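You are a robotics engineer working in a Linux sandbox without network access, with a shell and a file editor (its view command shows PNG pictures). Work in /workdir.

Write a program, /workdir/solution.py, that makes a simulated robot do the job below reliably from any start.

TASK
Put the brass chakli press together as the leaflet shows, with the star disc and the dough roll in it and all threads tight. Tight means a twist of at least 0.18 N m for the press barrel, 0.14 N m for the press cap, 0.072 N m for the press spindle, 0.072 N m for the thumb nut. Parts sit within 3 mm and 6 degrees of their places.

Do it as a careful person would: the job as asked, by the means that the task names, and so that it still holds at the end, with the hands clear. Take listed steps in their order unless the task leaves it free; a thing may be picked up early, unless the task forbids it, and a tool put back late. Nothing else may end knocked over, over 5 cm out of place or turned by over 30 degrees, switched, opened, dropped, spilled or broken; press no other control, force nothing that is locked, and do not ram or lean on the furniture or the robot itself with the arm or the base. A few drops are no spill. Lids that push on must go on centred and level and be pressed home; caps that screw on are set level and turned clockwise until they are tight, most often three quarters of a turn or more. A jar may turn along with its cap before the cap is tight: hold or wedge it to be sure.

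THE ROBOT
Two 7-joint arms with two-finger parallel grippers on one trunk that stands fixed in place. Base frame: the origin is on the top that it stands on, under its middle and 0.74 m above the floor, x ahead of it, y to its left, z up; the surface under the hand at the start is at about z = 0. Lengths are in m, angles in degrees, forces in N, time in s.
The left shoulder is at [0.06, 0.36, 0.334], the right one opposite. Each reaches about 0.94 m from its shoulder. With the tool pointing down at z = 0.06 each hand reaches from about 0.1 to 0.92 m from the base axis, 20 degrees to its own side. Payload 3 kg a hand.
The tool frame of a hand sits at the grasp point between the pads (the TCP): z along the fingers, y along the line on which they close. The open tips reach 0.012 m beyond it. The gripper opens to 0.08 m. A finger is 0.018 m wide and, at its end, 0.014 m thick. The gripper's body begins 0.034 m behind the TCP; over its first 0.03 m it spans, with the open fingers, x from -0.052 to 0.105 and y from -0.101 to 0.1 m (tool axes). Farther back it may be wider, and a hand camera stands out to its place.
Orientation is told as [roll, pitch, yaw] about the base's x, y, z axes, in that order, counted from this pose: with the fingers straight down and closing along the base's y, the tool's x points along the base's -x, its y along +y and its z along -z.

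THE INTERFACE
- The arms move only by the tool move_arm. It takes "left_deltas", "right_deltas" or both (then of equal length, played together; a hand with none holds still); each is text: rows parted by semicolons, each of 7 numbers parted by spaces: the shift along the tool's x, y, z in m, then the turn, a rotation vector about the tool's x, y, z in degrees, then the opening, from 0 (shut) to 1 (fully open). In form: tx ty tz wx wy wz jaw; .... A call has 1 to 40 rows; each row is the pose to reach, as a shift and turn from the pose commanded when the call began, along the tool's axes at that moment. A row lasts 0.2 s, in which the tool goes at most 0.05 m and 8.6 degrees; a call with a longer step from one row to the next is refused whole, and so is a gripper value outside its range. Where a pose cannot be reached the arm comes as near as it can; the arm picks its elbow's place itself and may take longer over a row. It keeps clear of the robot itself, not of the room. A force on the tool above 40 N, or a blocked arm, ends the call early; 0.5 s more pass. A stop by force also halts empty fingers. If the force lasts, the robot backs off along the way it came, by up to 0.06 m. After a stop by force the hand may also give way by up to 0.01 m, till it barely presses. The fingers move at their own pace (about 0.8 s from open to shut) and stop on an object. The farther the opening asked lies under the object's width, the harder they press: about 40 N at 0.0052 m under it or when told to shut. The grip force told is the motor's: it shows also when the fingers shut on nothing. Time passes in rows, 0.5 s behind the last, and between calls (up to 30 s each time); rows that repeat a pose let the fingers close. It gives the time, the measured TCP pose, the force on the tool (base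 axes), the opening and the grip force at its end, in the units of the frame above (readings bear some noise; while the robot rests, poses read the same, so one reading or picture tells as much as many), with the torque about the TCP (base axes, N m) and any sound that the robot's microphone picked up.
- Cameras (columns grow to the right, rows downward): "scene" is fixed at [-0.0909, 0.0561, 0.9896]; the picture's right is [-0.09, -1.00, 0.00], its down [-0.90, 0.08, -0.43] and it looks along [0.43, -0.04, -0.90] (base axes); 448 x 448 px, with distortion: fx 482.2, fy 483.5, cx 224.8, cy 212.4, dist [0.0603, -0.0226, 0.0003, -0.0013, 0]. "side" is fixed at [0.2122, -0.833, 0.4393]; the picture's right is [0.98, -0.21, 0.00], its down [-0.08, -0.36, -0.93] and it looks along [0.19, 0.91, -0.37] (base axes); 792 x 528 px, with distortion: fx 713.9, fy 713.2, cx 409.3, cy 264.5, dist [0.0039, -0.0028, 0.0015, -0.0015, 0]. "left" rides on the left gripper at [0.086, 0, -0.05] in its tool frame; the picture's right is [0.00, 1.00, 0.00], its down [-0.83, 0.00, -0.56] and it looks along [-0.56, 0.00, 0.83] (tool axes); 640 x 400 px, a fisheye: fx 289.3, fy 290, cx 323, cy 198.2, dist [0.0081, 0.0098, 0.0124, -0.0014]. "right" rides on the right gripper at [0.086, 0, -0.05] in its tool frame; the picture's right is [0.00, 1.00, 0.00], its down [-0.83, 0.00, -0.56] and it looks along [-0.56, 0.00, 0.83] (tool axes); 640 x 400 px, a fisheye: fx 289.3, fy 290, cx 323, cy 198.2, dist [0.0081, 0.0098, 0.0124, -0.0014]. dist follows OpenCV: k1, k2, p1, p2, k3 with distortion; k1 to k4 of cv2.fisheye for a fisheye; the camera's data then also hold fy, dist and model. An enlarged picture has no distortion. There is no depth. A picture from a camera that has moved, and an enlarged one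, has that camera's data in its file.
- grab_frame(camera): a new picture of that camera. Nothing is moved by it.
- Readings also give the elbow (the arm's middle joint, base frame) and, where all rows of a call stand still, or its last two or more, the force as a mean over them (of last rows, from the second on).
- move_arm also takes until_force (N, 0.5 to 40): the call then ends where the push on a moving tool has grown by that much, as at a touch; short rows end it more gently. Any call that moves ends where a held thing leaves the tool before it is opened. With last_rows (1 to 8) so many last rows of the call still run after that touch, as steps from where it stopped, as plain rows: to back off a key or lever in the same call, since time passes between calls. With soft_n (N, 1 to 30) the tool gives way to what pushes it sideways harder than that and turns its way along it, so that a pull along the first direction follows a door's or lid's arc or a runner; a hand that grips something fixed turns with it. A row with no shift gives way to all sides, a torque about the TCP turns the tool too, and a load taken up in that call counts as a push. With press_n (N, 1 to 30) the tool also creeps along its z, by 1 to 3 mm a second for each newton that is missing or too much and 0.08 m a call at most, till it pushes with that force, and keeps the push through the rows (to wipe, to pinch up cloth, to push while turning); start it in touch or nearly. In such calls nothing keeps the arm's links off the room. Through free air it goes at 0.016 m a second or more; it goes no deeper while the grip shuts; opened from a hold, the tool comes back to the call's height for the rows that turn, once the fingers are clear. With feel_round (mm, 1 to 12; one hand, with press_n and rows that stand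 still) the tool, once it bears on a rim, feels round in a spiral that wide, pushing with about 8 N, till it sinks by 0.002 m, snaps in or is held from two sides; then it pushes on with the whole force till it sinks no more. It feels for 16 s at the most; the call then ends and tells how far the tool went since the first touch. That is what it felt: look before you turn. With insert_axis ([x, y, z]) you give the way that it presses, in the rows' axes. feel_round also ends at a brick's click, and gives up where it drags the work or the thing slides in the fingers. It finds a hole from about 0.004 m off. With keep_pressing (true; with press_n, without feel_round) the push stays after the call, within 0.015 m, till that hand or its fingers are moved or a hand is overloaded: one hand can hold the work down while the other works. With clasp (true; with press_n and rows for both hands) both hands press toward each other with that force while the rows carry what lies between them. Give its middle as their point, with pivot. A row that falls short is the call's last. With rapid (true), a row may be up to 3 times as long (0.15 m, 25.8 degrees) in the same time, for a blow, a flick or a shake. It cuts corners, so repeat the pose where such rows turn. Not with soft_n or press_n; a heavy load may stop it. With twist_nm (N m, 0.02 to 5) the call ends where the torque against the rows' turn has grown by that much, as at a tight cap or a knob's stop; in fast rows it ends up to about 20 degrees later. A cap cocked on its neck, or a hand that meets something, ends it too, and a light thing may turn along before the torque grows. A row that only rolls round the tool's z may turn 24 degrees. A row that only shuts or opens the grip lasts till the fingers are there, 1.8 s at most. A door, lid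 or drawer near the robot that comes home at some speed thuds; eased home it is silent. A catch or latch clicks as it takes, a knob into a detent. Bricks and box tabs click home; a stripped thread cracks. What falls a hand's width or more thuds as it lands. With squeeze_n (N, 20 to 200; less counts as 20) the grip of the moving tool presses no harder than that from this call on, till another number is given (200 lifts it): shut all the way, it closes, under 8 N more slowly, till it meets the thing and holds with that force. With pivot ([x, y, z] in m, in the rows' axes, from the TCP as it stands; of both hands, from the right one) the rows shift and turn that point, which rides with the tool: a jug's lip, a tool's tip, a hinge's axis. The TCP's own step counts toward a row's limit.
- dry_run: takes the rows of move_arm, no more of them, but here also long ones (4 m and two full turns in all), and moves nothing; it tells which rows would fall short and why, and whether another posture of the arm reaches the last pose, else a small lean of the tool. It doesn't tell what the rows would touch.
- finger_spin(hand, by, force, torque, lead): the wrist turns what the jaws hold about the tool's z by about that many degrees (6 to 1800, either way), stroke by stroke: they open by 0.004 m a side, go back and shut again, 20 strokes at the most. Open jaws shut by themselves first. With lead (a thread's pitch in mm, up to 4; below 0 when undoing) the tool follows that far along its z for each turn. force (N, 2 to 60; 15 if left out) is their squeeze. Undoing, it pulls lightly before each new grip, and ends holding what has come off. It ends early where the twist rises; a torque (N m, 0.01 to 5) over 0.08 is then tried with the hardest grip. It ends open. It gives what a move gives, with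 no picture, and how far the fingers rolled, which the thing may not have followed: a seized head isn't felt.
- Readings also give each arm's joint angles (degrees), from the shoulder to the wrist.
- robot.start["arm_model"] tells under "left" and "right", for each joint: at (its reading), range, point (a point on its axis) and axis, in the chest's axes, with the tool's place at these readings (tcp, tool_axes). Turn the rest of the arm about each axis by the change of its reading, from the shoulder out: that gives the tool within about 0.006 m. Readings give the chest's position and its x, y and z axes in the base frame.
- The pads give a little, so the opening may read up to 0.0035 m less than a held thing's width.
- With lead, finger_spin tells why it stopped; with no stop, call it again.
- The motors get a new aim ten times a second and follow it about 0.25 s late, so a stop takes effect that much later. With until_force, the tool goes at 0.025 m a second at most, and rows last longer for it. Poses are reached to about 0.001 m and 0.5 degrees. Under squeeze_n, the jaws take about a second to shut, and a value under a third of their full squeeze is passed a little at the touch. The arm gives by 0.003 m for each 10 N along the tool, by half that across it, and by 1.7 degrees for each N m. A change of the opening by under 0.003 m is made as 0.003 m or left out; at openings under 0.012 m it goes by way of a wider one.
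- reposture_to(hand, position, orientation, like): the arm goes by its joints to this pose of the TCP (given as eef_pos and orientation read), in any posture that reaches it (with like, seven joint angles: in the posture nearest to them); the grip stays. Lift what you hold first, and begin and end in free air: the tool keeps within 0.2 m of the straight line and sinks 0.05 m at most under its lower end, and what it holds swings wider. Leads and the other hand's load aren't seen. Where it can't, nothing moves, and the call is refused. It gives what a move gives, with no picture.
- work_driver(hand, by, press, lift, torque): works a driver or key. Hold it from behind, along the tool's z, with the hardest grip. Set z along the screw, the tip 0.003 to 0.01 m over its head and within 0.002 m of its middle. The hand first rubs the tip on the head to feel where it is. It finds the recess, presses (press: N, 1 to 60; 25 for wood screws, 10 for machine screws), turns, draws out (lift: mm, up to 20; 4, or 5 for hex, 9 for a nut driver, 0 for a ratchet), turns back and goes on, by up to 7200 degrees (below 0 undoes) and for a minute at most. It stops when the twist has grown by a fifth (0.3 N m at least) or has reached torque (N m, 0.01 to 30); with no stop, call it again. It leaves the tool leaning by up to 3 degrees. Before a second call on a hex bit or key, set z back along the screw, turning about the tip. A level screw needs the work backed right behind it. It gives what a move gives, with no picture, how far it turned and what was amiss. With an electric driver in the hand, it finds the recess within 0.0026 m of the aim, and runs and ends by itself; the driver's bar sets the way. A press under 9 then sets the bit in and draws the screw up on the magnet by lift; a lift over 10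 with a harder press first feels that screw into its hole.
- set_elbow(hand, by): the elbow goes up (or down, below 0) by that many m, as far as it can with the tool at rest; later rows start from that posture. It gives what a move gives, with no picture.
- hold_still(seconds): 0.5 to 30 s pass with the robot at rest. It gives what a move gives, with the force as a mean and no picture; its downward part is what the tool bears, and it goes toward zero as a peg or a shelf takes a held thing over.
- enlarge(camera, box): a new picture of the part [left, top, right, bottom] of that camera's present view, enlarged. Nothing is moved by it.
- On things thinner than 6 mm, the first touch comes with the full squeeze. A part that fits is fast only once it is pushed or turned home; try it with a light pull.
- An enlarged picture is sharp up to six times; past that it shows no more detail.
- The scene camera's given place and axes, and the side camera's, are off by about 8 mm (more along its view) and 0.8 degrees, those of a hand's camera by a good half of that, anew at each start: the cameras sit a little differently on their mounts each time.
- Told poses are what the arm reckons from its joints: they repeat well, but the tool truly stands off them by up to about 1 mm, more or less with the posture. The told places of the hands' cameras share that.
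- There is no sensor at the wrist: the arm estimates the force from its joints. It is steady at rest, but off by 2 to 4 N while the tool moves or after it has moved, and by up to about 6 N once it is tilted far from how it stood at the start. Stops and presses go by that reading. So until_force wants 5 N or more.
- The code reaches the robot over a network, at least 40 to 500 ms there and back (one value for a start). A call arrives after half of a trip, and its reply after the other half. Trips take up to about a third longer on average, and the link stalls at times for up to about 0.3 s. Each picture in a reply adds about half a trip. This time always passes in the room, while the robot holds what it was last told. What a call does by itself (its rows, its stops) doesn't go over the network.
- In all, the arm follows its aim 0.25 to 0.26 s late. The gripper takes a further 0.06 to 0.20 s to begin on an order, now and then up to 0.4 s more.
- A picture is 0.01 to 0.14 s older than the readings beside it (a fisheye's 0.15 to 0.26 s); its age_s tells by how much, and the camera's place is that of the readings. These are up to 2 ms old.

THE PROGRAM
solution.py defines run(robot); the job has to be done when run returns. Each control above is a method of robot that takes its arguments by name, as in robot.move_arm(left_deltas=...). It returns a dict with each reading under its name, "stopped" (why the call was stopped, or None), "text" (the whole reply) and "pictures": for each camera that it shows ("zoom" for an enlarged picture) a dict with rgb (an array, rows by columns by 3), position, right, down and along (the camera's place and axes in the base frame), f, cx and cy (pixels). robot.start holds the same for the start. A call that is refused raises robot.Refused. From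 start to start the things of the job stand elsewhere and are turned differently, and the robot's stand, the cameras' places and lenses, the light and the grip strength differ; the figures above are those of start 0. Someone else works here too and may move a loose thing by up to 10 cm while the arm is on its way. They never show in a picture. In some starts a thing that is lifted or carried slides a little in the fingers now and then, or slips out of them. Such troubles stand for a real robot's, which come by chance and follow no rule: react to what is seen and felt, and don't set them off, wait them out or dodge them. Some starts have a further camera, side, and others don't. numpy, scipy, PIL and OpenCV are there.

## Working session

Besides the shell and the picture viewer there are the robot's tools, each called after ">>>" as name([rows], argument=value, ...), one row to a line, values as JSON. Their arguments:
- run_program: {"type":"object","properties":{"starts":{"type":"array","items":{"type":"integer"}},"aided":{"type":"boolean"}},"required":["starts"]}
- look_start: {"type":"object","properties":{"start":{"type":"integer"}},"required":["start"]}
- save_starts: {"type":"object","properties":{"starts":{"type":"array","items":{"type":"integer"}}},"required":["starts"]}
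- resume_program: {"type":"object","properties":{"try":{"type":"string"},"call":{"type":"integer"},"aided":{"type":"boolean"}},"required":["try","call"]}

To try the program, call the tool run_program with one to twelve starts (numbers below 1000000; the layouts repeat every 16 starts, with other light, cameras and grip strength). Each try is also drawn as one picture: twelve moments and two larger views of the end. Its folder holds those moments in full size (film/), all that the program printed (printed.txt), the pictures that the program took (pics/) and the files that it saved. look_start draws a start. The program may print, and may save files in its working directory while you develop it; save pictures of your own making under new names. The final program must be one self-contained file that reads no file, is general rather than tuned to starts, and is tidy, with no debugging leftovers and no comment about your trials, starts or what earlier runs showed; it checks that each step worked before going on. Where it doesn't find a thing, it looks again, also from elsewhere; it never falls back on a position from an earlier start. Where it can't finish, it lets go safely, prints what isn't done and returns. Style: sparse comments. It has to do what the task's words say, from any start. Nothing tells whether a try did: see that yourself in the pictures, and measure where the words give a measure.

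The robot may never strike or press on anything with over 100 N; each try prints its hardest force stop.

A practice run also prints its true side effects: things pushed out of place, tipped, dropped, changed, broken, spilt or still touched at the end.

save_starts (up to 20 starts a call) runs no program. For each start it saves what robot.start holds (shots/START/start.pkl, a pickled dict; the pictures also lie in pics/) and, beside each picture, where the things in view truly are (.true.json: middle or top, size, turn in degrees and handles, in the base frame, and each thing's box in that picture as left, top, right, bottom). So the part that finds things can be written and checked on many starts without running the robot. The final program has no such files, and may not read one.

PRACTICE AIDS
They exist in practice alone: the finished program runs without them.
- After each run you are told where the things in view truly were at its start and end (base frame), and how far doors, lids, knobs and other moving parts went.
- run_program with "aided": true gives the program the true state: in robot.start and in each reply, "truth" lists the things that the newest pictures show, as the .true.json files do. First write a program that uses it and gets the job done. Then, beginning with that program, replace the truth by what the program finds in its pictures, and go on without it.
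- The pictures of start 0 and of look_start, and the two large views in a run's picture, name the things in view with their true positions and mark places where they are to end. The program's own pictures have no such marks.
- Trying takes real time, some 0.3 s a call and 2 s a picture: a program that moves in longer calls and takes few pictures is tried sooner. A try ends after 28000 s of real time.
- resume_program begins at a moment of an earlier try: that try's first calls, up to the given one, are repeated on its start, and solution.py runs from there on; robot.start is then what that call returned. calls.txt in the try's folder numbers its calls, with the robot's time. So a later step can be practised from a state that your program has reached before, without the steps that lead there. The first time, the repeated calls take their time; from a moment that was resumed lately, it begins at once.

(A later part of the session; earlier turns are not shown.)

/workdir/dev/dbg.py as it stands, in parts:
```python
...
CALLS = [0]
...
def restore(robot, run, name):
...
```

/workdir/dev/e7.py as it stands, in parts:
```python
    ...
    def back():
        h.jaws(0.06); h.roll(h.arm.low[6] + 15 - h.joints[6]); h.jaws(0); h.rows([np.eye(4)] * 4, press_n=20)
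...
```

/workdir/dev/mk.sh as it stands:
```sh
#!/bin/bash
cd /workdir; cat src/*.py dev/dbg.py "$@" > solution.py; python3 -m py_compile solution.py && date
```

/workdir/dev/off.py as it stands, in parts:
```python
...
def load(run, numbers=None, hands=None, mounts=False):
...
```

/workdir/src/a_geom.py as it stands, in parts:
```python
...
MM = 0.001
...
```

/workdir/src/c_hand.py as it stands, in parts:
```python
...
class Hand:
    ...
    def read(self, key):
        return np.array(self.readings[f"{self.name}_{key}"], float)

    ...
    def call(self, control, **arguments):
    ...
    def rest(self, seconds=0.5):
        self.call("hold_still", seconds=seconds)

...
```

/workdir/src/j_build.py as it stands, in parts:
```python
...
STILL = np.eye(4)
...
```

```bash
cd /workdir && python3 - <<'EOF'
import pickle,glob
for run in ('049_start9','050_start9'):
  for f in sorted(glob.glob('/workdir/runs/%s/v*.pkl'%run)):
    d=pickle.load(open(f,'rb')); T=d['truth']
    print(run[:3],d['call'],*[(n.split()[-1][:4],T[n]['centre'],T[n]['yaw'],T[n]['tilt'],T[n]['foot_top_z']) for n in ('press ring','star disc','press barrel')])
EOF
sed -n 1,45p runs/050_start9/log.txt | cut -c1-250
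```

```text
049 204 ('ring', [0.284, 0.031, 0.007], -90.0, 0, [0.0, 0.014]) ('disc', [0.284, 0.031, 0.004], 145.0, 0, [0.003, 0.005]) ('barr', [0.284, 0.031, 0.05], -111.0, 0, [0.005, 0.095])
049 218 ('ring', [0.284, 0.029, 0.007], 97.0, 0, [0.0, 0.014]) ('disc', [0.283, 0.029, 0.004], -28.0, 0, [0.003, 0.005]) ('barr', [0.284, 0.029, 0.05], 24.0, 0, [0.005, 0.095])
049 221 ('ring', [0.284, 0.029, 0.007], 97.0, 0, [0.0, 0.014]) ('disc', [0.283, 0.029, 0.004], -28.0, 0, [0.003, 0.005]) ('barr', [0.284, 0.029, 0.05], 24.0, 0, [0.005, 0.095])
049 233 ('ring', [0.283, 0.028, 0.007], -74.0, 0, [0.0, 0.014]) ('disc', [0.284, 0.028, 0.004], 161.0, 0, [0.003, 0.005]) ('barr', [0.283, 0.028, 0.05], -150.0, 0, [0.005, 0.095])
049 236 ('ring', [0.283, 0.028, 0.007], -74.0, 0, [0.0, 0.014]) ('disc', [0.284, 0.028, 0.004], 161.0, 0, [0.003, 0.005]) ('barr', [0.283, 0.028, 0.05], -150.0, 0, [0.005, 0.095])
049 249 ('ring', [0.283, 0.026, 0.007], 85.0, 0, [0.0, 0.014]) ('disc', [0.282, 0.026, 0.004], -40.0, 0, [0.003, 0.005]) ('barr', [0.283, 0.026, 0.05], 9.0, 0, [0.005, 0.095])
049 252 ('ring', [0.283, 0.026, 0.007], 85.0, 0, [0.0, 0.014]) ('disc', [0.282, 0.026, 0.004], -40.0, 0, [0.003, 0.005]) ('barr', [0.283, 0.026, 0.05], 9.0, 0, [0.005, 0.095])
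049 263 ('ring', [0.282, 0.023, 0.007], -50.0, 0, [0.0, 0.014]) ('disc', [0.283, 0.023, 0.004], -175.0, 0, [0.003, 0.005]) ('barr', [0.282, 0.023, 0.05], -127.0, 0, [0.005, 0.095])
049 266 ('ring', [0.282, 0.023, 0.007], -50.0, 0, [0.0, 0.014]) ('disc', [0.283, 0.023, 0.004], -175.0, 0, [0.003, 0.005]) ('barr', [0.282, 0.023, 0.05], -127.0, 0, [0.005, 0.095])
049 275 ('ring', [0.283, 0.023, 0.007], -125.0, 0, [0.0, 0.014]) ('disc', [0.283, 0.023, 0.004], 110.0, 0, [0.003, 0.005]) ('barr', [0.283, 0.023, 0.05], 158.0, 0, [0.005, 0.095])
049 278 ('ring', [0.283, 0.023, 0.007], -125.0, 0, [0.0, 0.014]) ('disc', [0.283, 0.023, 0.004], 110.0, 0, [0.003, 0.005]) ('barr', [0.283, 0.023, 0.05], 158.0, 0, [0.005, 0.095])
049 286 ('ring', [0.285, 0.024, 0.007], 166.0, 0, [0.0, 0.014]) ('disc', [0.285, 0.023, 0.004], 41.0, 0, [0.003, 0.005]) ('barr', [0.285, 0.024, 0.05], 88.0, 0, [0.005, 0.095])
049 289 ('ring', [0.285, 0.024, 0.007], 166.0, 0, [0.0, 0.014]) ('disc', [0.285, 0.023, 0.004], 41.0, 0, [0.003, 0.005]) ('barr', [0.285, 0.024, 0.05], 88.0, 0, [0.005, 0.095])
049 297 ('ring', [0.287, 0.022, 0.007], 86.0, 0, [0.0, 0.014]) ('disc', [0.286, 0.022, 0.004], -39.0, 0, [0.003, 0.005]) ('barr', [0.287, 0.022, 0.05], 6.0, 0, [0.005, 0.095])
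049 300 ('ring', [0.287, 0.022, 0.007], 86.0, 0, [0.0, 0.014]) ('disc', [0.286, 0.022, 0.004], -39.0, 0, [0.003, 0.005]) ('barr', [0.287, 0.022, 0.05], 6.0, 0, [0.005, 0.095])
049 314 ('ring', [0.288, 0.025, 0.007], -155.0, 0, [0.0, 0.014]) ('disc', [0.288, 0.024, 0.004], 80.0, 0, [0.003, 0.005]) ('barr', [0.288, 0.025, 0.05], 125.0, 0, [0.005, 0.095])
049 317 ('ring', [0.288, 0.025, 0.007], -155.0, 0, [0.0, 0.014]) ('disc', [0.288, 0.024, 0.004], 80.0, 0, [0.003, 0.005]) ('barr', [0.288, 0.025, 0.05], 125.0, 0, [0.005, 0.095])
049 327 ('ring', [0.286, 0.025, 0.007], 88.0, 0, [0.0, 0.014]) ('disc', [0.285, 0.025, 0.004], -37.0, 0, [0.003, 0.005]) ('barr', [0.286, 0.025, 0.05], 8.0, 0, [0.005, 0.095])
050 195 ('ring', [0.284, 0.031, 0.007], -90.0, 0, [0.0, 0.014]) ('disc', [0.284, 0.031, 0.004], 145.0, 0, [0.003, 0.005]) ('barr', [0.284, 0.031, 0.05], -111.0, 0, [0.005, 0.095])
050 209 ('ring', [0.284, 0.03, 0.007], 119.0, 0, [0.0, 0.014]) ('disc', [0.283, 0.029, 0.004], -6.0, 0, [0.003, 0.005]) ('barr', [0.284, 0.03, 0.05], 47.0, 0, [0.005, 0.095])
050 212 ('ring', [0.284, 0.03, 0.007], 119.0, 0, [0.0, 0.014]) ('disc', [0.283, 0.029, 0.004], -6.0, 0, [0.003, 0.005]) ('barr', [0.284, 0.03, 0.05], 47.0, 0, [0.005, 0.095])
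050 221 ('ring', [0.285, 0.029, 0.007], 62.0, 0, [0.0, 0.014]) ('disc', [0.284, 0.029, 0.004], -63.0, 0, [0.003, 0.005]) ('barr', [0.285, 0.029, 0.05], -10.0, 0, [0.005, 0.095])
050 224 ('ring', [0.285, 0.029, 0.007], 62.0, 0, [0.0, 0.014]) ('disc', [0.284, 0.029, 0.004], -63.0, 0, [0.003, 0.005]) ('barr', [0.285, 0.029, 0.05], -10.0, 0, [0.005, 0.095])
050 232 ('ring', [0.285, 0.031, 0.007], 8.0, 0, [0.0, 0.014]) ('disc', [0.285, 0.032, 0.004], -117.0, 0, [0.003, 0.005]) ('barr', [0.285, 0.031, 0.05], -65.0, 0, [0.005, 0.095])
050 235 ('ring', [0.285, 0.031, 0.007], 8.0, 0, [0.0, 0.014]) ('disc', [0.285, 0.032, 0.004], -117.0, 0, [0.003, 0.005]) ('barr', [0.285, 0.031, 0.05], -65.0, 0, [0.005, 0.095])
050 245 ('ring', [0.286, 0.032, 0.007], -87.0, 0, [0.0, 0.014]) ('disc', [0.287, 0.032, 0.004], 148.0, 0, [0.003, 0.005]) ('barr', [0.286, 0.032, 0.05], -160.0, 0, [0.005, 0.095])
050 248 ('ring', [0.286, 0.032, 0.007], -87.0, 0, [0.0, 0.014]) ('disc', [0.287, 0.032, 0.004], 148.0, 0, [0.003, 0.005]) ('barr', [0.286, 0.032, 0.05], -160.0, 0, [0.005, 0.095])
050 255 ('ring', [0.287, 0.033, 0.007], -107.0, 0, [0.0, 0.014]) ('disc', [0.288, 0.032, 0.004], 128.0, 0, [0.003, 0.005]) ('barr', [0.287, 0.033, 0.05], 179.0, 0, [0.005, 0.095])
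050 258 ('ring', [0.287, 0.033, 0.007], -107.0, 0, [0.0, 0.014]) ('disc', [0.288, 0.032, 0.004], 128.0, 0, [0.003, 0.005]) ('barr', [0.287, 0.033, 0.05], 179.0, 0, [0.005, 0.095])
050 266 ('ring', [0.288, 0.033, 0.007], -143.0, 0, [0.0, 0.014]) ('disc', [0.288, 0.032, 0.004], 91.0, 0, [0.003, 0.005]) ('barr', [0.288, 0.033, 0.05], 143.0, 0, [0.005, 0.095])
050 269 ('ring', [0.288, 0.033, 0.007], -143.0, 0, [0.0, 0.014]) ('disc', [0.288, 0.032, 0.004], 91.0, 0, [0.003, 0.005]) ('barr', [0.288, 0.033, 0.05], 143.0, 0, [0.005, 0.095])
050 276 ('ring', [0.289, 0.034, 0.007], -146.0, 0, [0.0, 0.014]) ('disc', [0.289, 0.033, 0.004], 89.0, 0, [0.003, 0.005]) ('barr', [0.289, 0.034, 0.05], 141.0, 0, [0.005, 0.095])
050 279 ('ring', [0.289, 0.034, 0.007], -146.0, 0, [0.0, 0.014]) ('disc', [0.289, 0.033, 0.004], 89.0, 0, [0.003, 0.005]) ('barr', [0.289, 0.034, 0.05], 141.0, 0, [0.005, 0.095])
050 287 ('ring', [0.29, 0.036, 0.007], 158.0, 0, [0.0, 0.014]) ('disc', [0.29, 0.035, 0.004], 33.0, 0, [0.003, 0.005]) ('barr', [0.29, 0.036, 0.05], 83.0, 0, [0.005, 0.095])
050 290 ('ring', [0.29, 0.036, 0.007], 158.0, 0, [0.0, 0.014]) ('disc', [0.29, 0.035, 0.004], 33.0, 0, [0.003, 0.005]) ('barr', [0.29, 0.036, 0.05], 83.0, 0, [0.005, 0.095])
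050 297 ('ring', [0.291, 0.038, 0.007], 117.0, 0, [0.0, 0.014]) ('disc', [0.29, 0.038, 0.004], -8.0, 0, [0.003, 0.005]) ('barr', [0.291, 0.038, 0.05], 41.0, 0, [0.005, 0.095])
050 300 ('ring', [0.291, 0.038, 0.007], 117.0, 0, [0.0, 0.014]) ('disc', [0.29, 0.038, 0.004], -8.0, 0, [0.003, 0.005]) ('barr', [0.291, 0.038, 0.05], 41.0, 0, [0.005, 0.095])
050 307 ('ring', [0.292, 0.04, 0.007], 77.0, 0, [0.0, 0.014]) ('disc', [0.291, 0.041, 0.004], -48.0, 0, [0.003, 0.005]) ('barr', [0.292, 0.04, 0.05], 0.0, 0, [0.005, 0.095])
050 310 ('ring', [0.292, 0.04, 0.007], 77.0, 0, [0.0, 0.014]) ('disc', [0.291, 0.041, 0.004], -48.0, 0, [0.003, 0.005]) ('barr', [0.292, 0.04, 0.05], 0.0, 0, [0.005, 0.095])
050 321 ('ring', [0.29, 0.061, 0.007], 9.0, 0, [0.0, 0.014]) ('disc', [0.29, 0.062, 0.004], -116.0, 0, [0.003, 0.005]) ('barr', [0.29, 0.061, 0.05], -69.0, 0, [0.005, 0.095])
050 324 ('ring', [0.29, 0.061, 0.007], 9.0, 0, [0.0, 0.014]) ('disc', [0.29, 0.062, 0.004], -116.0, 0, [0.003, 0.005]) ('barr', [0.29, 0.061, 0.05], -69.0, 0, [0.005, 0.095])
050 332 ('ring', [0.283, 0.066, 0.007], -16.0, 0, [0.0, 0.014]) ('disc', [0.283, 0.067, 0.004], -141.0, 0, [0.003, 0.005]) ('barr', [0.283, 0.066, 0.05], -95.0, 0, [0.005, 0.095])
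   #192 move_arm 6 rows to 0.001 0.0009 -0.0523 0.3 0.3 0 0.78  -> r t288.0 p[0.2845, 0.0298, 0.1147] o[-0.1, 0.1, -142.6] F[-0.4, 1.2, -2.0] Tz0.02 gap0.0620 g0.1 q[29, 9, 29, 147, -11, 25, -150]  
   #193 move_arm 1 rows to 0 0 0 0 0 -15.3 0.78  -> r t288.9 p[0.2847, 0.0301, 0.1148] o[-0.1, 0.1, -127.2] F[-0.6, -0.8, -3.8] Tz0.03 gap0.0620 g0.0 q[27, 10, 32, 147, -12, 25, -164]  
   #194 move_arm 1 rows to 0 0 0 0 0 0 0.78  -> r t289.7 p[0.2846, 0.0301, 0.1147] o[-0.1, 0.1, -127.5] F[-0.5, -0.8, -3.9] Tz0.02 gap0.0620 g0.0 q[27, 10, 32, 147, -12, 25, -164]  
   #195 view 33
   #196 move_arm 4 rows to 0.0003 -0.001 0.0317 -0.1 -0.1 0 0.78  -> r t291.4 p[0.285, 0.0312, 0.0834] o[-0.1, 0.1, -127.5] F[-0.3, 1.3, -2.5] Tz-0.01 gap0.0620 g0.0 q[29, 15, 27, 146, -20, 21, -158]  
   #197 move_arm 1 rows to 0 0 0 0 0 0 0  -> r t292.9 p[0.2846, 0.0313, 0.0831] o[-0.1, 0.2, -127.5] F[0.1, 1.0, -2.1] Tz-0.00 gap0.0498 g25.1 q[30, 16, 27, 146, -20, 21, -158]  
   #198 move_arm 4 rows to 0 0 0 0 0 30 0 {'press_n': 10, 'soft_n': 2} -> r t294.3 p[0.2848, 0.0311, 0.083] o[-0.1, 0.2, -157.5] F[0.9, -0.1, 7.9] Tz-0.07 gap0.0496 g25.0 q[35, 15, 22, 146, -16, 21, -131]  
   #199 move_arm 4 rows to 0 0 0 0 0 30 0 {'press_n': 10, 'soft_n': 2} -> r t295.7 p[0.2845, 0.031, 0.0822] o[-0.1, 0.3, 172.5] F[-0.2, -0.4, 12.0] Tz-0.01 gap0.0498 g25.5 q[41, 14, 17, 146, -13, 20, -103]  
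   #200 move_arm 4 rows to 0 0 0 0 0 30 0 {'press_n': 10, 'soft_n': 2} -> r t297.2 p[0.2846, 0.0309, 0.082] o[-0.3, 0.1, 142.4] F[2.6, 1.6, 7.7] Tz-0.00 gap0.0498 g25.4 q[46, 14, 13, 146, -9, 20, -76]  
   #201 move_arm 4 rows to 0 0 0 0 0 30 0 {'press_n': 10, 'soft_n': 2} -> r t298.6 p[0.2846, 0.0303, 0.0814] o[-0.2, -0.1, 112.6] F[-0.7, -1.6, 7.2] Tz0.03 gap0.0498 g25.3 q[51, 14, 8, 147, -6, 20, -48]  
   #202 move_arm 4 rows to 0 0 0 0 0 30 0 {'press_n': 10, 'soft_n': 2} -> r t300.0 p[0.2843, 0.0304, 0.0803] o[-0.1, -0.2, 82.7] F[-0.2, 0.4, 8.5] Tz-0.28 gap0.0498 g24.9 q[57, 14, 3, 147, -2, 19, -21]  
   #203 move_arm 4 rows to 0 0 0 0 0 30 0 {'press_n': 10, 'soft_n': 2} -> r t301.5 p[0.2845, 0.0299, 0.0788] o[0.0, -0.4, 52.6] F[0.3, -0.3, 8.3] Tz-0.11 gap0.0500 g24.8 q[62, 14, -2, 147, 1, 19, 6]  
   #204 move_arm 4 rows to 0 0 0 0 0 30 0 {'press_n': 10, 'soft_n': 2} -> r t302.9 p[0.2847, 0.0299, 0.0779] o[0.0, -0.1, 22.4] F[0.2, 0.1, 7.7] Tz0.04 gap0.0498 g25.2 q[68, 14, -7, 146, 5, 19, 34]  
   #205 move_arm 4 rows to 0 0 0 0 0 30 0 {'press_n': 10, 'soft_n': 2} -> r t304.2 p[0.2841, 0.0297, 0.0779] o[0.1, -0.2, 21.1] F[-0.6, 0.8, -0.9] Tz-0.01 gap0.0498 g25.0 q[68, 14, -7, 147, 5, 19, 35] STOP in row 4 (right hand): the force on the tool
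   #206 move_arm 1 rows to 0 0 0 0 0 0 0.77  -> r t305.2 p[0.2841, 0.0298, 0.0778] o[0.1, -0.2, 21.1] F[0.0, 2.1, -1.6] Tz-0.03 gap0.0620 g0.1 q[68, 14, -7, 147, 5, 19, 36]  
   #207 move_arm 1 rows to 0 0 -0.005 0 0 0 0.77  -> r t306.0 p[0.2843, 0.0299, 0.0834] o[0.1, -0.2, 21.1] F[-0.1, 1.1, -3.7] Tz0.02 gap0.0620 g0.1 q[68, 13, -7, 147, 5, 20, 36]  
   #208 move_arm 4 rows to -0.0002 0.0012 -0.0316 0.1 0.2 0 0.77  -> r t307.4 p[0.2841, 0.0309, 0.1144] o[0.1, -0.2, 21.1] F[0.1, 0.9, -2.8] Tz-0.16 gap0.0620 g0.1 q[68, 8, -8, 147, 2, 25, 37]  
   #209 view 34
   #210 move_arm 10 rows to 0 0 0 0 0 157.6 0.77  -> r t310.3 p[0.284, 0.0312, 0.114] o[0.0, 0.1, -136.2] F[0.5, 0.0, -2.7] Tz-0.01 gap0.0620 g0.1 q[45, 8, 15, 147, -5, 25, -160]  
   #211 move_arm 1 rows to 0 0 0 0 0 0 0.78  -> r t311.2 p[0.2839, 0.0312, 0.1141] o[0.0, 0.0, -136.7] F[0.4, -0.5, -2.4] Tz-0.05 gap0.0620 g0.1 q[45, 8, 14, 147, -5, 25, -159]  
   #212 view 35
   #213 move_arm 4 rows to -0.0008 0.0009 0.0311 0 0 0 0.78  -> r t312.8 p[0.2847, 0.0302, 0.0837] o[0.0, 0.0, -136.7] F[1.6, 0.4, -2.2] Tz0.01 gap0.0620 g0.1 q[46, 14, 13, 146, -9, 20, -157]  
   #214 move_arm 1 rows to 0 0 0 0 0 0 0  -> r t314.6 p[0.2845, 0.0301, 0.0838] o[0.0, 0.1, -136.7] F[1.7, -0.3, -1.7] Tz0.00 gap0.0498 g25.1 q[46, 14, 13, 147, -9, 20, -157]  
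   #215 move_arm 4 rows to 0 0 0 0 0 30 0 {'press_n': 16, 'soft_n': 2} -> r t316.0 p[0.2844, 0.03, 0.0811] o[0.0, 0.1, -166.5] F[1.5, 2.4, 10.7] Tz-0.03 gap0.0492 g23.1 q[51, 14, 8, 147, -6, 20, -129]  
   #216 move_arm 4 rows to 0 0 0 0 0 30 0 {'press_n': 16, 'soft_n': 2} -> r t317.4 p[0.2849, 0.03, 0.0788] o[-0.1, 0.1, 163.6] F[0.1, 1.7, 6.5] Tz-0.09 gap0.0492 g23.0 q[56, 14, 4, 147, -3, 19, -101]  
   #217 move_arm 4 rows to 0 0 0 0 0 30 0 {'press_n': 16, 'soft_n': 2} -> r t318.8 p[0.2846, 0.0292, 0.0776] o[0.0, 0.1, 158.2] F[-0.1, 1.8, -0.6] Tz0.06 gap0.0492 g22.7 q[57, 14, 3, 147, -2, 19, -96] STOP in row 4 (right hand): the force on the tool
   #218 move_arm 1 rows to 0 0 0 0 0 0 0.77  -> r t319.8 p[0.2847, 0.0293, 0.0775] o[0.0, 0.1, 158.2] F[0.5, 2.5, -1.3] Tz0.08 gap0.0612 g0.0 q[57, 14, 3, 147, -2, 19, -96]  
   #219 move_arm 1 rows to 0 0 -0.0074 0 0 0 0.77  -> r t320.6 p[0.2843, 0.029, 0.085] o[0.0, 0.1, 158.3] F[0.2, 0.6, -3.9] Tz-0.01 gap0.0612 g0.1 q[56, 13, 3, 147, -2, 20, -96]  
   #220 move_arm 4 rows to -0.0006 -0.0008 -0.03 0 -0.1 -0 0.77  -> r t322.1 p[0.2847, 0.0304, 0.1155] o[0.0, 0.1, 158.2] F[-0.9, 1.1, -4.5] Tz0.09 gap0.0612 g0.1 q[56, 8, 4, 147, -2, 25, -97]  
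   #221 view 36
   #222 move_arm 4 rows to 0 0 0 0 0 -68.1 0.77  -> r t323.7 p[0.2848, 0.0304, 0.1151] o[0.0, 0.3, -133.3] F[0.9, 0.8, -2.1] Tz0.09 gap0.0612 g0.1 q[46, 8, 13, 147, -5, 25, -163]  
   #223 move_arm 1 rows to 0 0 0 0 0 0 0.78  -> r t324.6 p[0.2849, 0.0304, 0.1151] o[0.0, 0.3, -133.6] F[0.1, 1.3, -1.6] Tz0.10 gap0.0612 g0.0 q[46, 8, 13, 147, -5, 25, -163]  
   #224 view 37
   #225 move_arm 4 rows to -0.0011 0.001 0.0321 -0 -0.3 -0 0.78  -> r t326.3 p[0.2846, 0.0292, 0.0835] o[0.0, -0.3, -133.6] F[-0.3, 0.9, -2.4] Tz-0.09 gap0.0612 g0.0 q[47, 14, 12, 146, -8, 21, -161]  
   #226 move_arm 1 rows to 0 0 0 0 0 0 0  -> r t328.0 p[0.2845, 0.029, 0.0835] o[0.0, -0.3, -133.6] F[0.2, 1.2, -2.4] Tz-0.06 gap0.0492 g24.9 q[47, 14, 12, 147, -8, 21, -161]  
   #227 move_arm 4 rows to 0 0 0 0 0 30 0 {'press_n': 16} -> r t329.4 p[0.2857, 0.0308, 0.0798] o[-0.1, 0.2, -163.3] F[1.0, -2.5, 12.3] Tz0.07 gap0.0492 g24.8 q[52, 14, 7, 146, -5, 20, -133]  
   #228 move_arm 4 rows to 0 0 0 0 0 30 0 {'press_n': 16} -> r t331.1 p[0.2855, 0.0311, 0.0779] o[0.0, 0.1, 169.4] F[-0.3, -0.4, -1.6] Tz-0.07 gap0.0492 g25.3 q[57, 14, 3, 146, -2, 19, -108] STOP in row 4 (right hand): the force on the tool passed it
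   #229 move_arm 1 rows to 0 0 0 0 0 0 0.77  -> r t332.1 p[0.2855, 0.0311, 0.0778] o[0.0, 0.1, 169.4] F[-0.4, 0.7, -2.4] Tz-0.06 gap0.0612 g0.2 q[57, 14, 3, 146, -2, 19, -108]  
   #230 move_arm 1 rows to 0 0 -0.0074 0 0 0 0.77  -> r t333.0 p[0.2853, 0.0312, 0.0852] o[0.0, 0.1, 169.4] F[-1.0, 0.1, -4.1] Tz0.04 gap0.0612 g0.1 q[56, 13, 3, 146, -2, 20, -108]  
   #231 move_arm 3 rows to 0.0002 0.0022 -0.0298 0 -0.1 0 0.77  -> r t334.2 p[0.2852, 0.029, 0.1152] o[0.0, 0.1, 169.4] F[0.9, 0.3, -2.0] Tz0.08 gap0.0612 g0.1 q[56, 8, 4, 147, -2, 25, -108]  
   #232 view 38
   #233 move_arm 3 rows to 0 0 0 0 0 -56.6 0.77  -> r t335.7 p[0.2852, 0.0294, 0.1154] o[0.0, 0.2, -133.9] F[1.1, 1.2, -1.9] Tz0.08 gap0.0612 g0.0 q[48, 8, 12, 147, -4, 25, -163]  
   #234 move_arm 1 rows to 0 0 0 0 0 0 0.78  -> r t336.5 p[0.2853, 0.0294, 0.1154] o[0.0, 0.2, -134.3] F[0.6, 1.0, -1.4] Tz0.07 gap0.0612 g0.1 q[48, 8, 11, 147, -4, 25, -163]  
   #235 view 39
   #236 move_arm 6 rows to 0.0008 -0.0013 0.0536 0 -0.2 -0 0.78  -> r t338.6 p[0.285, 0.0308, 0.0617] o[0.1, 0.1, -134.3] F[0.0, 1.2, -0.7] Tz-0.00 gap0.0612 g0.0 q[51, 17, 7, 146, -8, 17, -160]  
```

View /workdir/runs/050_start9/film.png

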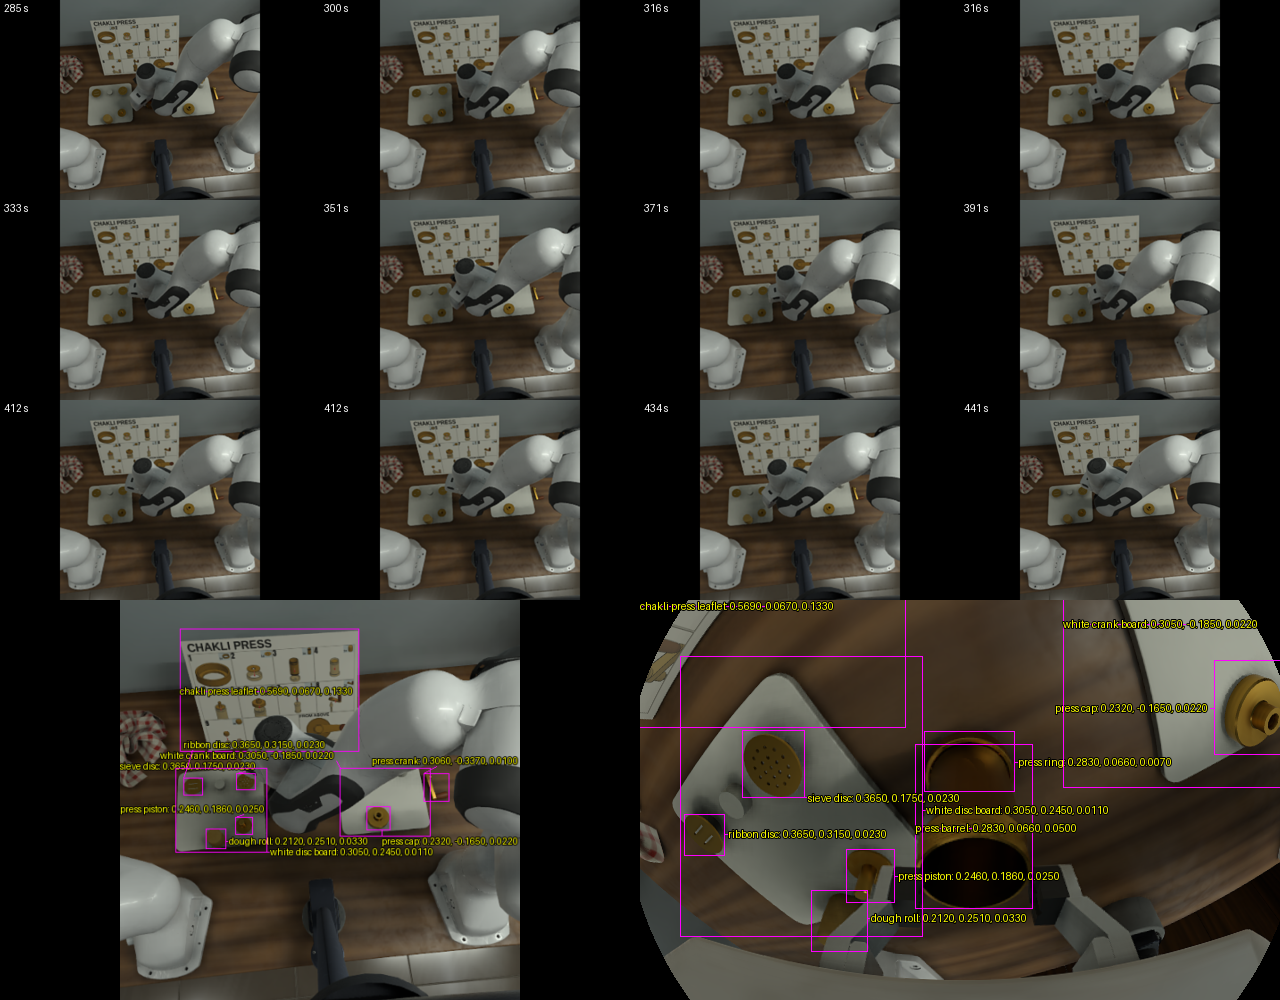

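```bash
cd /workdir
cat > dev/x74.py <<'EOF'
def run(robot):
    b = restore(robot, '048_start1', 'barrel'); CALLS[0] = 239
    h = b.busy = b.hands[1]; h.opening = 0.056
    def go(mm, **k):
        t = h.readings['time']; h.opening = mm*MM; s = h.rows([STILL], **k)
        a = '%.1f:%.1f/%.1fN%s' % (mm, h.gap*1000, h.read('grip_force'), '!' if s else ''); h.rest()
        return a + '>%.1f/%.1f' % (h.gap*1000, h.read('grip_force'))
    def ramp(a, z, n, **k):
        rows = '; '.join('0 0 0 0 0 0 %.5f' % (v/80) for v in np.linspace(a, z, n)); h.opening = z*MM
        s = h.call('move_arm', right_deltas=rows, **k)['stopped']
        a = 'ramp%d %.1f:%.1f/%.1fN%s' % (n, z, h.gap*1000, h.read('grip_force'), '!' if s else ''); h.rest()
        return a + '>%.1f/%.1f' % (h.gap*1000, h.read('grip_force'))
    go(46, squeeze_n=20)
    for k in range(6): print('sq20', go(46) and go(36.5))
    for k in range(6): print('sq20', go(46) and go(34.5))
    for k in range(4): print('sq20', go(41) and go(38), go(34.9))
    go(46, squeeze_n=200)
    for k in range(4): print('full', go(41) and go(38), go(34.9))
    for k in range(4): print('full', go(46) and ramp(46, 34.5, 20))
    for k in range(4): print('full', go(46) and go(36.5))
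    go(50)
EOF
dev/mk.sh dev/x74.py
```

```text
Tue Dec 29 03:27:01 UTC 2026
```

>>> resume_program(try="048_start1", call=239, aided=true)

```text
start 1: the program ran to its end; ended at 516 s after 134 calls; force stops 0; side effects: press dough broken; picture: runs/051_start1/film.png
truly, at the start (base frame, m): press ring middle [0.285, 0.13, 0.007], turned -90.0 degrees; star disc middle [0.365, 0.345, 0.023], turned -90.0 degrees; dough roll middle [0.249, 0.357, 0.033], turned -167.0 degrees; press piston middle [0.29, 0.432, 0.025], turned 76.0 degrees; press crank middle [0.227, -0.101, 0.03], turned 18.0 degrees; press barrel middle [0.338, -0.219, 0.03], turned -123.0 degrees; press cap middle [0.238, 0.006, 0.022], turned -133.0 degrees; press spindle middle [0.36, -0.15, 0.059], turned 90.0 degrees; thumb nut middle [0.282, -0.212, 0.009], turned 71.0 degrees; chakli press leaflet middle [0.552, 0.065, 0.133], turned -88.0 degrees; sieve disc middle [0.365, 0.275, 0.023], turned -90.0 degrees; ribbon disc middle [0.365, 0.415, 0.023], turned -90.0 degrees; white crank board middle [0.305, -0.085, 0.022], turned -90.0 degrees; white disc board middle [0.305, 0.345, 0.011], turned -90.0 degrees; checked cloth middle [0.521, 0.595, 0.018], its own corners [[0.556, 0.496, 0.001], [0.459, 0.538, 0.001], [0.415, 0.545, 0.002], [0.58, 0.735, 0.004]], 29% lying open
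truly, at the end (base frame, m): press ring middle [0.291, 0.132, 0.007], turned 53.0 degrees; star disc middle [0.291, 0.133, 0.004], turned -66.0 degrees; dough roll middle [0.25, 0.358, 0.033], turned -168.0 degrees; press piston middle [0.29, 0.432, 0.025], turned 76.0 degrees; press crank middle [0.227, -0.101, 0.03], turned 18.0 degrees; press barrel middle [0.291, 0.132, 0.05], turned -144.0 degrees; press cap middle [0.238, 0.006, 0.022], turned -133.0 degrees; press spindle middle [0.36, -0.15, 0.059], turned 90.0 degrees; thumb nut middle [0.282, -0.212, 0.009], turned 71.0 degrees; white disc board middle [0.305, 0.345, 0.011], turned -90.0 degrees; ribbon disc middle [0.365, 0.415, 0.023], turned -90.0 degrees; sieve disc middle [0.365, 0.275, 0.023], turned -90.0 degrees; checked cloth middle [0.521, 0.595, 0.018], its own corners [[0.556, 0.496, 0.001], [0.459, 0.538, 0.001], [0.415, 0.545, 0.002], [0.58, 0.735, 0.004]], 29% lying open; chakli press leaflet middle [0.552, 0.065, 0.133], turned -88.0 degrees
sq20 36.5:29.8/13.0N!>36.6/0.2
sq20 36.5:37.8/0.1N>37.8/0.1
sq20 36.5:37.8/0.1N>37.8/0.0
sq20 36.5:37.8/0.0N>37.8/0.1
sq20 36.5:37.8/0.0N>37.8/0.1
sq20 36.5:37.8/0.0N>37.8/0.1
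sq20 34.5:34.1/3.8N>33.8/2.5
sq20 34.5:34.1/3.4N>33.8/2.3
sq20 34.5:34.4/1.6N>34.4/1.6
sq20 34.5:34.1/4.0N>33.8/2.8
sq20 34.5:33.8/2.2N!>33.8/2.5
sq20 34.5:34.4/2.6N>34.4/1.9
sq20 38.0:38.4/0.1N>38.4/0.1 34.9:34.7/1.6N!>34.7/1.4
sq20 38.0:37.8/0.0N>37.8/0.0 34.9:33.8/1.7N!>33.8/2.2
sq20 38.0:37.8/0.2N>37.8/0.1 34.9:33.8/2.6N!>33.8/2.1
sq20 38.0:37.8/0.2N>37.8/0.0 34.9:35.0/1.1N!>35.0/0.6
full 38.0:38.1/0.1N>38.1/0.1 34.9:34.1/2.0N!>34.1/2.9
full 38.0:38.1/0.0N>38.1/0.1 34.9:34.1/2.3N!>34.1/2.0
full 38.0:38.1/0.0N>38.1/0.0 34.9:33.8/2.4N!>33.8/2.4
full 38.0:37.8/0.0N>37.8/0.1 34.9:33.8/2.5N!>33.8/1.9
full ramp20 34.5:33.5/2.0N!>33.5/2.7
full ramp20 34.5:34.7/0.4N>34.7/0.2
full ramp20 34.5:33.8/1.1N>34.1/0.8
full ramp20 34.5:34.1/0.5N!>34.1/0.8
full 36.5:36.0/0.1N>36.0/0.1
full 36.5:36.0/0.0N>36.0/0.0
full 36.5:36.0/0.2N>36.0/0.0
full 36.5:36.0/0.1N>36.0/0.1
```

```bash
cd /workdir && for r in 032_start2 032_start11 032_start1 029_start0; do echo == $r; awk '/>> pick_up dough/{p=1} /CHECKPOINT dough/{p=0} p' runs/$r/log.txt | grep -v "fit(\|view \|^>>\|dry_run" | awk '/ 0 0 0 0 0 0 0\.4[0-9] /{n=7} /TROUBLE|measure_load|TRUTH/{print; next} n>0{print; n--}' | sed -E 's/ q\[[^]]*\]//; s/ F\[[^]]*\] Tz[-0-9.]+//; s/move_arm //; s/ring .*dough/dough/; s/\| piston.*//' | cut -c1-190 | head -42; done
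```

```text
== 032_start2
   #254 1 rows to 0 0 0 0 0 0 0.46  -> r t429.1 p[0.3004, 0.2828, 0.0556] o[0.3, 0.1, 120.7] gap0.0373 g1  
   #255 2 rows to 0 0.0001 -0.012 0 0 0 0.46  -> r t430.2 p[0.3004, 0.2824, 0.0676] o[0.3, 0.2, 120.7] gap0.0373 g1  
   #256 4 rows to 0.0002 0.0003 -0.058 0 0 0 0.46  -> r t431.7 p[0.2999, 0.2828, 0.1255] o[0.3, 0.1, 120.7] gap0.0372 g1  
<< pick_up 0.1s 
<< fetch 0.8s 
   #257 reposture_to REFUSED the dough roll slipped out of the hand
<< aim TROUBLE the dough roll slipped out of the hand
<< put_on TROUBLE the dough roll slipped out of the hand
TRUTH dough roll [300, 282] t0 z[74, 125] 
   #258 1 rows to 0 0 0 0 0 0 0.61  -> r t433.9 p[0.2999, 0.283, 0.1256] o[0.3, 0.2, 120.7] gap0.0490 g0  
   #296 1 rows to 0 0 0 0 0 0 0.47  -> r t502.8 p[0.3331, 0.2794, 0.027] o[0.8, -19.0, 11.7] gap0.0383 g1  
   #297 2 rows to -0.0039 0.0002 -0.0114 0 0 0 0.47  -> r t503.9 p[0.3325, 0.2797, 0.0395] o[0.8, -19.0, 11.8] gap0.0383 g1  
   #298 REFUSED the dough roll slipped out of the hand
<< pick_up TROUBLE the dough roll slipped out of the hand
<< fetch TROUBLE the dough roll slipped out of the hand
<< put_on TROUBLE the dough roll slipped out of the hand
TRUTH dough roll [338, 281] t86 z[17, 64] 
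   #299 1 rows to 0 0 0 0 0 0 0.62  -> r t506.5 p[0.3325, 0.2794, 0.0956] o[0.9, -19.0, 11.7] gap0.0500 g0  
   #300 5 rows to 0 0 -0.06 0 0 0 0.62  -> r t508.2 p[0.3135, 0.2747, 0.1521] o[0.8, -19.0, 11.7] gap0.0500 g0  
<< back_off 0.0s 
   #301 reposture_to   -> r t510.8 p[0.4843, -0.0842, 0.3347] o[-11.2, 0.7, 32.7] gap0.0500 g0  
   #337 1 rows to 0 0 0 0 0 0 0.47  -> r t579.0 p[0.3318, 0.2788, 0.028] o[0.1, -23.1, 10.4] gap0.0383 g1  
   #338 3 rows to -0.0047 0 -0.011 0 0 0 0.47  -> r t580.3 p[0.3316, 0.2787, 0.0395] o[0.1, -23.1, 10.4] gap0.0384 g2  
   #339 4 rows to -0.0228 0.0001 -0.0534 0 0 0 0.47  -> r t581.8 p[0.3313, 0.2791, 0.0981] o[0.1, -23.1, 10.5] gap0.0385 g2  
<< pick_up 0.1s 
   #340 reposture_to   -> r t583.5 p[0.3001, 0.2294, 0.2993] o[0.1, -0.1, 7.5] gap0.0383 g1  
   #341 reposture_to   -> r t585.5 p[0.2295, 0.1798, 0.0903] o[0.0, 65.0, 0.1] gap0.0383 g1  
   #342 hold_still  {'seconds': 0.5} -> r t586.7 p[0.2296, 0.1799, 0.09] o[-0.1, 65.0, -0.3] gap0.0383 g1  
<< measure_load 0.0s dough roll foot [-28.4  -0.7  18.8] lean 109.8 axis [ 0.941  0.013 -0.338] head 179.8 q 0.63
   #364 1 rows to 0 0 0 0 0 0 0.46  -> r t619.2 p[0.2299, 0.1799, 0.0558] o[-0.4, -0.1, 90.1] gap0.0372 g1  
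   #365 2 rows to -0 -0.0001 -0.012 0 0 0 0.46  -> r t620.3 p[0.2303, 0.1796, 0.068] o[-0.4, -0.1, 90.0] gap0.0372 g1  
   #366 4 rows to -0.0001 -0.0004 -0.058 0 0 0 0.46  -> r t621.9 p[0.23, 0.1804, 0.1265] o[-0.4, -0.2, 90.1] gap0.0372 g1  
<< pick_up 0.1s 
<< fetch 3.2s 
   #367 reposture_to   -> r t624.6 p[0.2843, 0.0288, 0.2204] o[-0.3, -0.2, 140.0] gap0.0372 g1  
   #368 hold_still  {'seconds': 0.5} -> r t625.8 p[0.2842, 0.0291, 0.2203] o[-0.3, -0.2, 139.9] gap0.0372 g0  
<< measure_load 0.1s dough roll foot [-1.   0.4 49. ] lean 179.2 axis [ 0.012 -0.009 -1.   ] head -90.0 q 0.91
<< measure_load 0.0s dough roll foot [-2.6  0.3 49.7] lean 179.1 axis [ 0.014 -0.005 -1.   ] head -90.0 q 1.00
== 032_start11
<< measure_load 0.0s dough roll foot [ -0.8 -26.1   3.2] lean 90.2 axis [ 0.004  1.    -0.003] head -0.4 q 0.78
   #277 1 rows to 0 0 0 0 0 0 0.47  -> r t485.0 p[0.2133, 0.147, 0.0283] o[-0.4, -23.8, -114.4] gap0.0384 g2  
   #278 3 rows to -0.0048 -0.0001 -0.011 0 0 0 0.47  -> r t486.4 p[0.2131, 0.1468, 0.0396] o[-0.4, -23.8, -114.4] gap0.0381 g1  
   #279 4 rows to -0.0234 -0.0004 -0.0531 0 0 0 0.47  -> r t488.0 p[0.2129, 0.1465, 0.0982] o[-0.4, -23.7, -114.4] gap0.0381 g1  
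<< pick_up 0.1s 
   #280 reposture_to   -> r t493.7 p[0.189, 0.1196, 0.0902] o[0.0, 64.9, 30.3] gap0.0384 g2  
   #281 hold_still  {'seconds': 0.5} -> r t495.0 p[0.1893, 0.1193, 0.0901] o[0.0, 64.9, 30.3] gap0.0384 g1  
<< measure_load 0.0s dough roll foot [-31.6  -0.2  11.6] lean 109.3 axis [ 0.944  0.001 -0.331] head -179.9 q 0.69
   #283 8 rows to -0.0341 0.0003 0.0153 -0.26 0.77 0.06 0.47 {'until_force': 6.0} -> r t497.9 p[0.1897, 0.1201, 0.053] o[-0.3, 65.7, 29.5] gap0.0381 g1  
   #302 1 rows to 0 0 0 0 0 0 0.46  -> r t528.3 p[0.1913, 0.1206, 0.0562] o[-0.2, 0.4, 150.5] gap0.0374 g1  
   #303 2 rows to 0.0001 -0 -0.012 0 0 0 0.46  -> r t529.5 p[0.191, 0.1207, 0.0674] o[-0.2, 0.4, 150.5] gap0.0374 g1  
   #304 4 rows to 0.0004 -0.0002 -0.058 0 0 0 0.46  -> r t531.1 p[0.1917, 0.1205, 0.1256] o[-0.2, 0.4, 150.5] gap0.0374 g2  
<< pick_up 0.1s 
<< fetch 8.1s 
   #305 reposture_to   -> r t534.1 p[0.2332, -0.0169, 0.271] o[-0.3, 0.2, 120.1] gap0.0374 g1  
   #306 reposture_to   -> r t535.3 p[0.2331, -0.0163, 0.2205] o[-0.2, 0.3, 120.2] gap0.0374 g2  
<< measure_load 0.1s dough roll foot [-3.3  0.  49.9] lean 179.2 axis [ 0.013 -0.006 -1.   ] head -29.7 q 0.78
<< measure_load 0.0s dough roll foot [-4.1  0.  50.2] lean 179.0 axis [ 0.017 -0.008 -1.   ] head -29.7 q 0.93
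== 032_start1
   #243 1 rows to 0 0 0 0 0 0 0.46  -> r t352.0 p[0.2485, 0.3568, 0.0553] o[-0.2, 0.1, 165.0] gap0.0357 g2 STOP in row 1 (right hand): the held thing left the tool; cmd is now the measured o
   #244 2 rows to 0 -0 -0.012 0 0 0 0.46  -> r t353.0 p[0.2484, 0.3569, 0.0674] o[-0.3, 0.1, 165.0] gap0.0357 g2  
   #245 4 rows to 0.0001 -0.0003 -0.058 0 0 0 0.46  -> r t354.4 p[0.2483, 0.3563, 0.1248] o[-0.2, 0.1, 165.0] gap0.0357 g2  
<< pick_up 0.1s 
<< fetch 0.8s 
   #246 reposture_to   -> r t356.7 p[0.2937, 0.1349, 0.2198] o[-0.2, -0.1, 119.8] gap0.0357 g2  
   #247 hold_still  {'seconds': 0.5} -> r t357.8 p[0.2935, 0.1352, 0.2196] o[-0.1, 0.0, 119.9] gap0.0357 g2  
<< measure_load 0.1s dough roll foot [-0.4 -0.3 47.8] lean 179.5 axis [ 0.007 -0.004 -1.   ] head -15.2 q 0.56
<< measure_load 0.0s dough roll foot [-1.3 -0.6 48.2] lean 179.6 axis [ 0.006 -0.003 -1.   ] head -15.2 q 0.61
== 029_start0
   #281 1 rows to 0 0 0 0 0 0 0.46  -> r t486.8 p[0.2473, 0.3057, 0.0551] o[0.0, -0.3, 164.8] gap0.0370 g2 STOP in row 1 (right hand): the held thing left the tool; cmd is now the measured o
   #282 2 rows to -0.0001 0 -0.012 0 0 0 0.46  -> r t487.9 p[0.2473, 0.3058, 0.0669] o[-0.1, -0.3, 164.8] gap0.0370 g1  
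   #283 4 rows to -0.0003 -0.0001 -0.058 0 0 0 0.46  -> r t489.5 p[0.2472, 0.3053, 0.1252] o[-0.1, -0.3, 164.7] gap0.0370 g1  
<< pick_up 0.1s 
<< fetch 0.7s 
   #284 reposture_to   -> r t491.8 p[0.2878, 0.054, 0.2195] o[-0.3, -0.4, 120.1] gap0.0370 g1  
   #285 hold_still  {'seconds': 0.5} -> r t493.1 p[0.2877, 0.0543, 0.2192] o[-0.2, -0.3, 120.1] gap0.0370 g2  
<< measure_load 0.1s dough roll foot [-2.2 -0.  48.4] lean 179.5 axis [ 0.006 -0.006 -1.   ] head -15.4 q 0.71
<< measure_load 0.0s dough roll foot [-5.   0.1 49.7] lean 179.3 axis [ 0.012 -0.004 -1.   ] head -15.4 q 0.96
```

```bash
cd /workdir && cat > dev/x75.py <<'EOF'
def run(robot):
    b = restore(robot, '048_start1', 'barrel'); CALLS[0] = 239
    h = b.busy = b.hands[1]; h.opening = 0.056
    def go(mm, rest=False, **k):
        h.opening = mm*MM; s = h.rows([STILL], **k)
        a = '%.1f/%.1f%s' % (h.gap*1000, h.read('grip_force'), '!' if s else '')
        if not rest: return a
        h.rest()
        return a + '>%.1f' % h.read('grip_force')
    for asked in (39.2, 38.5, 37.8, 37.0, 36.2):
        for start in (43, 50, 66):
            print(asked, 'from', start, ' '.join(go(start) and go(asked, True) for k in range(5)))
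    go(50)
EOF
dev/mk.sh dev/x75.py
```

```text
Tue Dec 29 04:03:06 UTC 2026
```

>>> resume_program(try="048_start1", call=239)

```text
start 1: the program ran to its end; ended at 638 s after 226 calls; force stops 0; side effects: none; picture: runs/052_start1/film.png
truly, at the start (base frame, m): press ring middle [0.285, 0.13, 0.007], turned -90.0 degrees; star disc middle [0.365, 0.345, 0.023], turned -90.0 degrees; dough roll middle [0.249, 0.357, 0.033], turned -167.0 degrees; press piston middle [0.29, 0.432, 0.025], turned 76.0 degrees; press crank middle [0.227, -0.101, 0.03], turned 18.0 degrees; press barrel middle [0.338, -0.219, 0.03], turned -123.0 degrees; press cap middle [0.238, 0.006, 0.022], turned -133.0 degrees; press spindle middle [0.36, -0.15, 0.059], turned 90.0 degrees; thumb nut middle [0.282, -0.212, 0.009], turned 71.0 degrees; chakli press leaflet middle [0.552, 0.065, 0.133], turned -88.0 degrees; sieve disc middle [0.365, 0.275, 0.023], turned -90.0 degrees; ribbon disc middle [0.365, 0.415, 0.023], turned -90.0 degrees; white crank board middle [0.305, -0.085, 0.022], turned -90.0 degrees; white disc board middle [0.305, 0.345, 0.011], turned -90.0 degrees; checked cloth middle [0.521, 0.595, 0.018], its own corners [[0.556, 0.496, 0.001], [0.459, 0.538, 0.001], [0.415, 0.545, 0.002], [0.58, 0.735, 0.004]], 29% lying open
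truly, at the end (base frame, m): press ring middle [0.291, 0.132, 0.007], turned 53.0 degrees; star disc middle [0.291, 0.133, 0.004], turned -66.0 degrees; dough roll middle [0.25, 0.358, 0.033], turned -168.0 degrees; press piston middle [0.29, 0.432, 0.025], turned 76.0 degrees; press crank middle [0.227, -0.101, 0.03], turned 18.0 degrees; press barrel middle [0.291, 0.132, 0.05], turned -144.0 degrees; press cap middle [0.238, 0.006, 0.022], turned -133.0 degrees; press spindle middle [0.36, -0.15, 0.059], turned 90.0 degrees; thumb nut middle [0.282, -0.212, 0.009], turned 71.0 degrees; white disc board middle [0.305, 0.345, 0.011], turned -90.0 degrees; ribbon disc middle [0.365, 0.415, 0.023], turned -90.0 degrees; sieve disc middle [0.365, 0.275, 0.023], turned -90.0 degrees; checked cloth middle [0.521, 0.595, 0.018], its own corners [[0.556, 0.496, 0.001], [0.459, 0.538, 0.001], [0.415, 0.545, 0.002], [0.58, 0.735, 0.004]], 29% lying open; chakli press leaflet middle [0.552, 0.065, 0.133], turned -88.0 degrees
39.2 from 43 39.1/0.1>0.0 39.1/0.1>0.1 39.1/0.0>0.0 39.1/0.0>0.0 39.1/0.0>0.1
39.2 from 50 39.1/0.0>0.1 39.1/0.1>0.1 39.1/0.3>0.1 39.1/0.0>0.0 39.1/0.1>0.0
39.2 from 66 39.1/0.0>0.0 39.1/0.0>0.1 39.1/0.1>0.0 39.1/0.1>0.1 39.1/0.0>0.1
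38.5 from 43 38.1/0.4>0.6 38.1/0.3>0.3 38.4/0.3>0.0 38.4/0.7>0.5 38.4/0.4>0.5
38.5 from 50 38.4/0.1>0.3 38.7/0.8>0.6 38.7/0.4>0.3 38.7/0.3>0.2 38.7/0.8>0.5
38.5 from 66 38.7/0.2>0.6 38.7/0.2>0.3 38.7/0.7>0.1 38.7/0.4>0.0 38.7/0.1>0.0
37.8 from 43 36.0/2.0>0.1 36.3/2.3>1.7 36.3/3.6>0.0 36.0/1.7>0.0 38.7/0.0>7.3
37.8 from 50 37.5/0.0>0.4 37.8/0.2>0.1 38.1/0.3>0.2 38.1/0.8>0.9 38.1/0.3>0.6
37.8 from 66 38.1/0.7>0.4 38.1/0.1>0.0 38.1/0.0>0.0 38.1/0.0>0.2 38.1/0.0>0.0
37.0 from 43 35.3/1.3>2.0 35.3/2.1>2.7 35.3/1.5>1.9 35.7/3.2>2.4 35.3/1.1>2.0
37.0 from 50 35.3/2.0>2.4 35.7/3.0>2.2 35.3/2.2>1.8 35.3/1.5>2.1 35.3/1.4>2.3
37.0 from 66 35.7/3.2>2.1 35.7/2.3>1.9 35.3/1.8>1.3 35.3/1.7>1.2 35.7/1.3>1.5
36.2 from 43 35.3/1.8!>2.5 35.0/2.3!>2.3 35.0/2.2!>2.0 36.3/1.1!>0.9 35.0/1.8!>2.1
36.2 from 50 35.0/2.2!>2.1 35.3/2.5!>2.4 35.0/1.8!>2.1 35.3/1.8!>2.3 35.3/2.1!>2.6
36.2 from 66 35.3/2.1!>2.1 35.0/2.4!>2.2 36.3/1.2!>1.1 35.3/1.6!>2.2 35.3/1.7!>2.3
```

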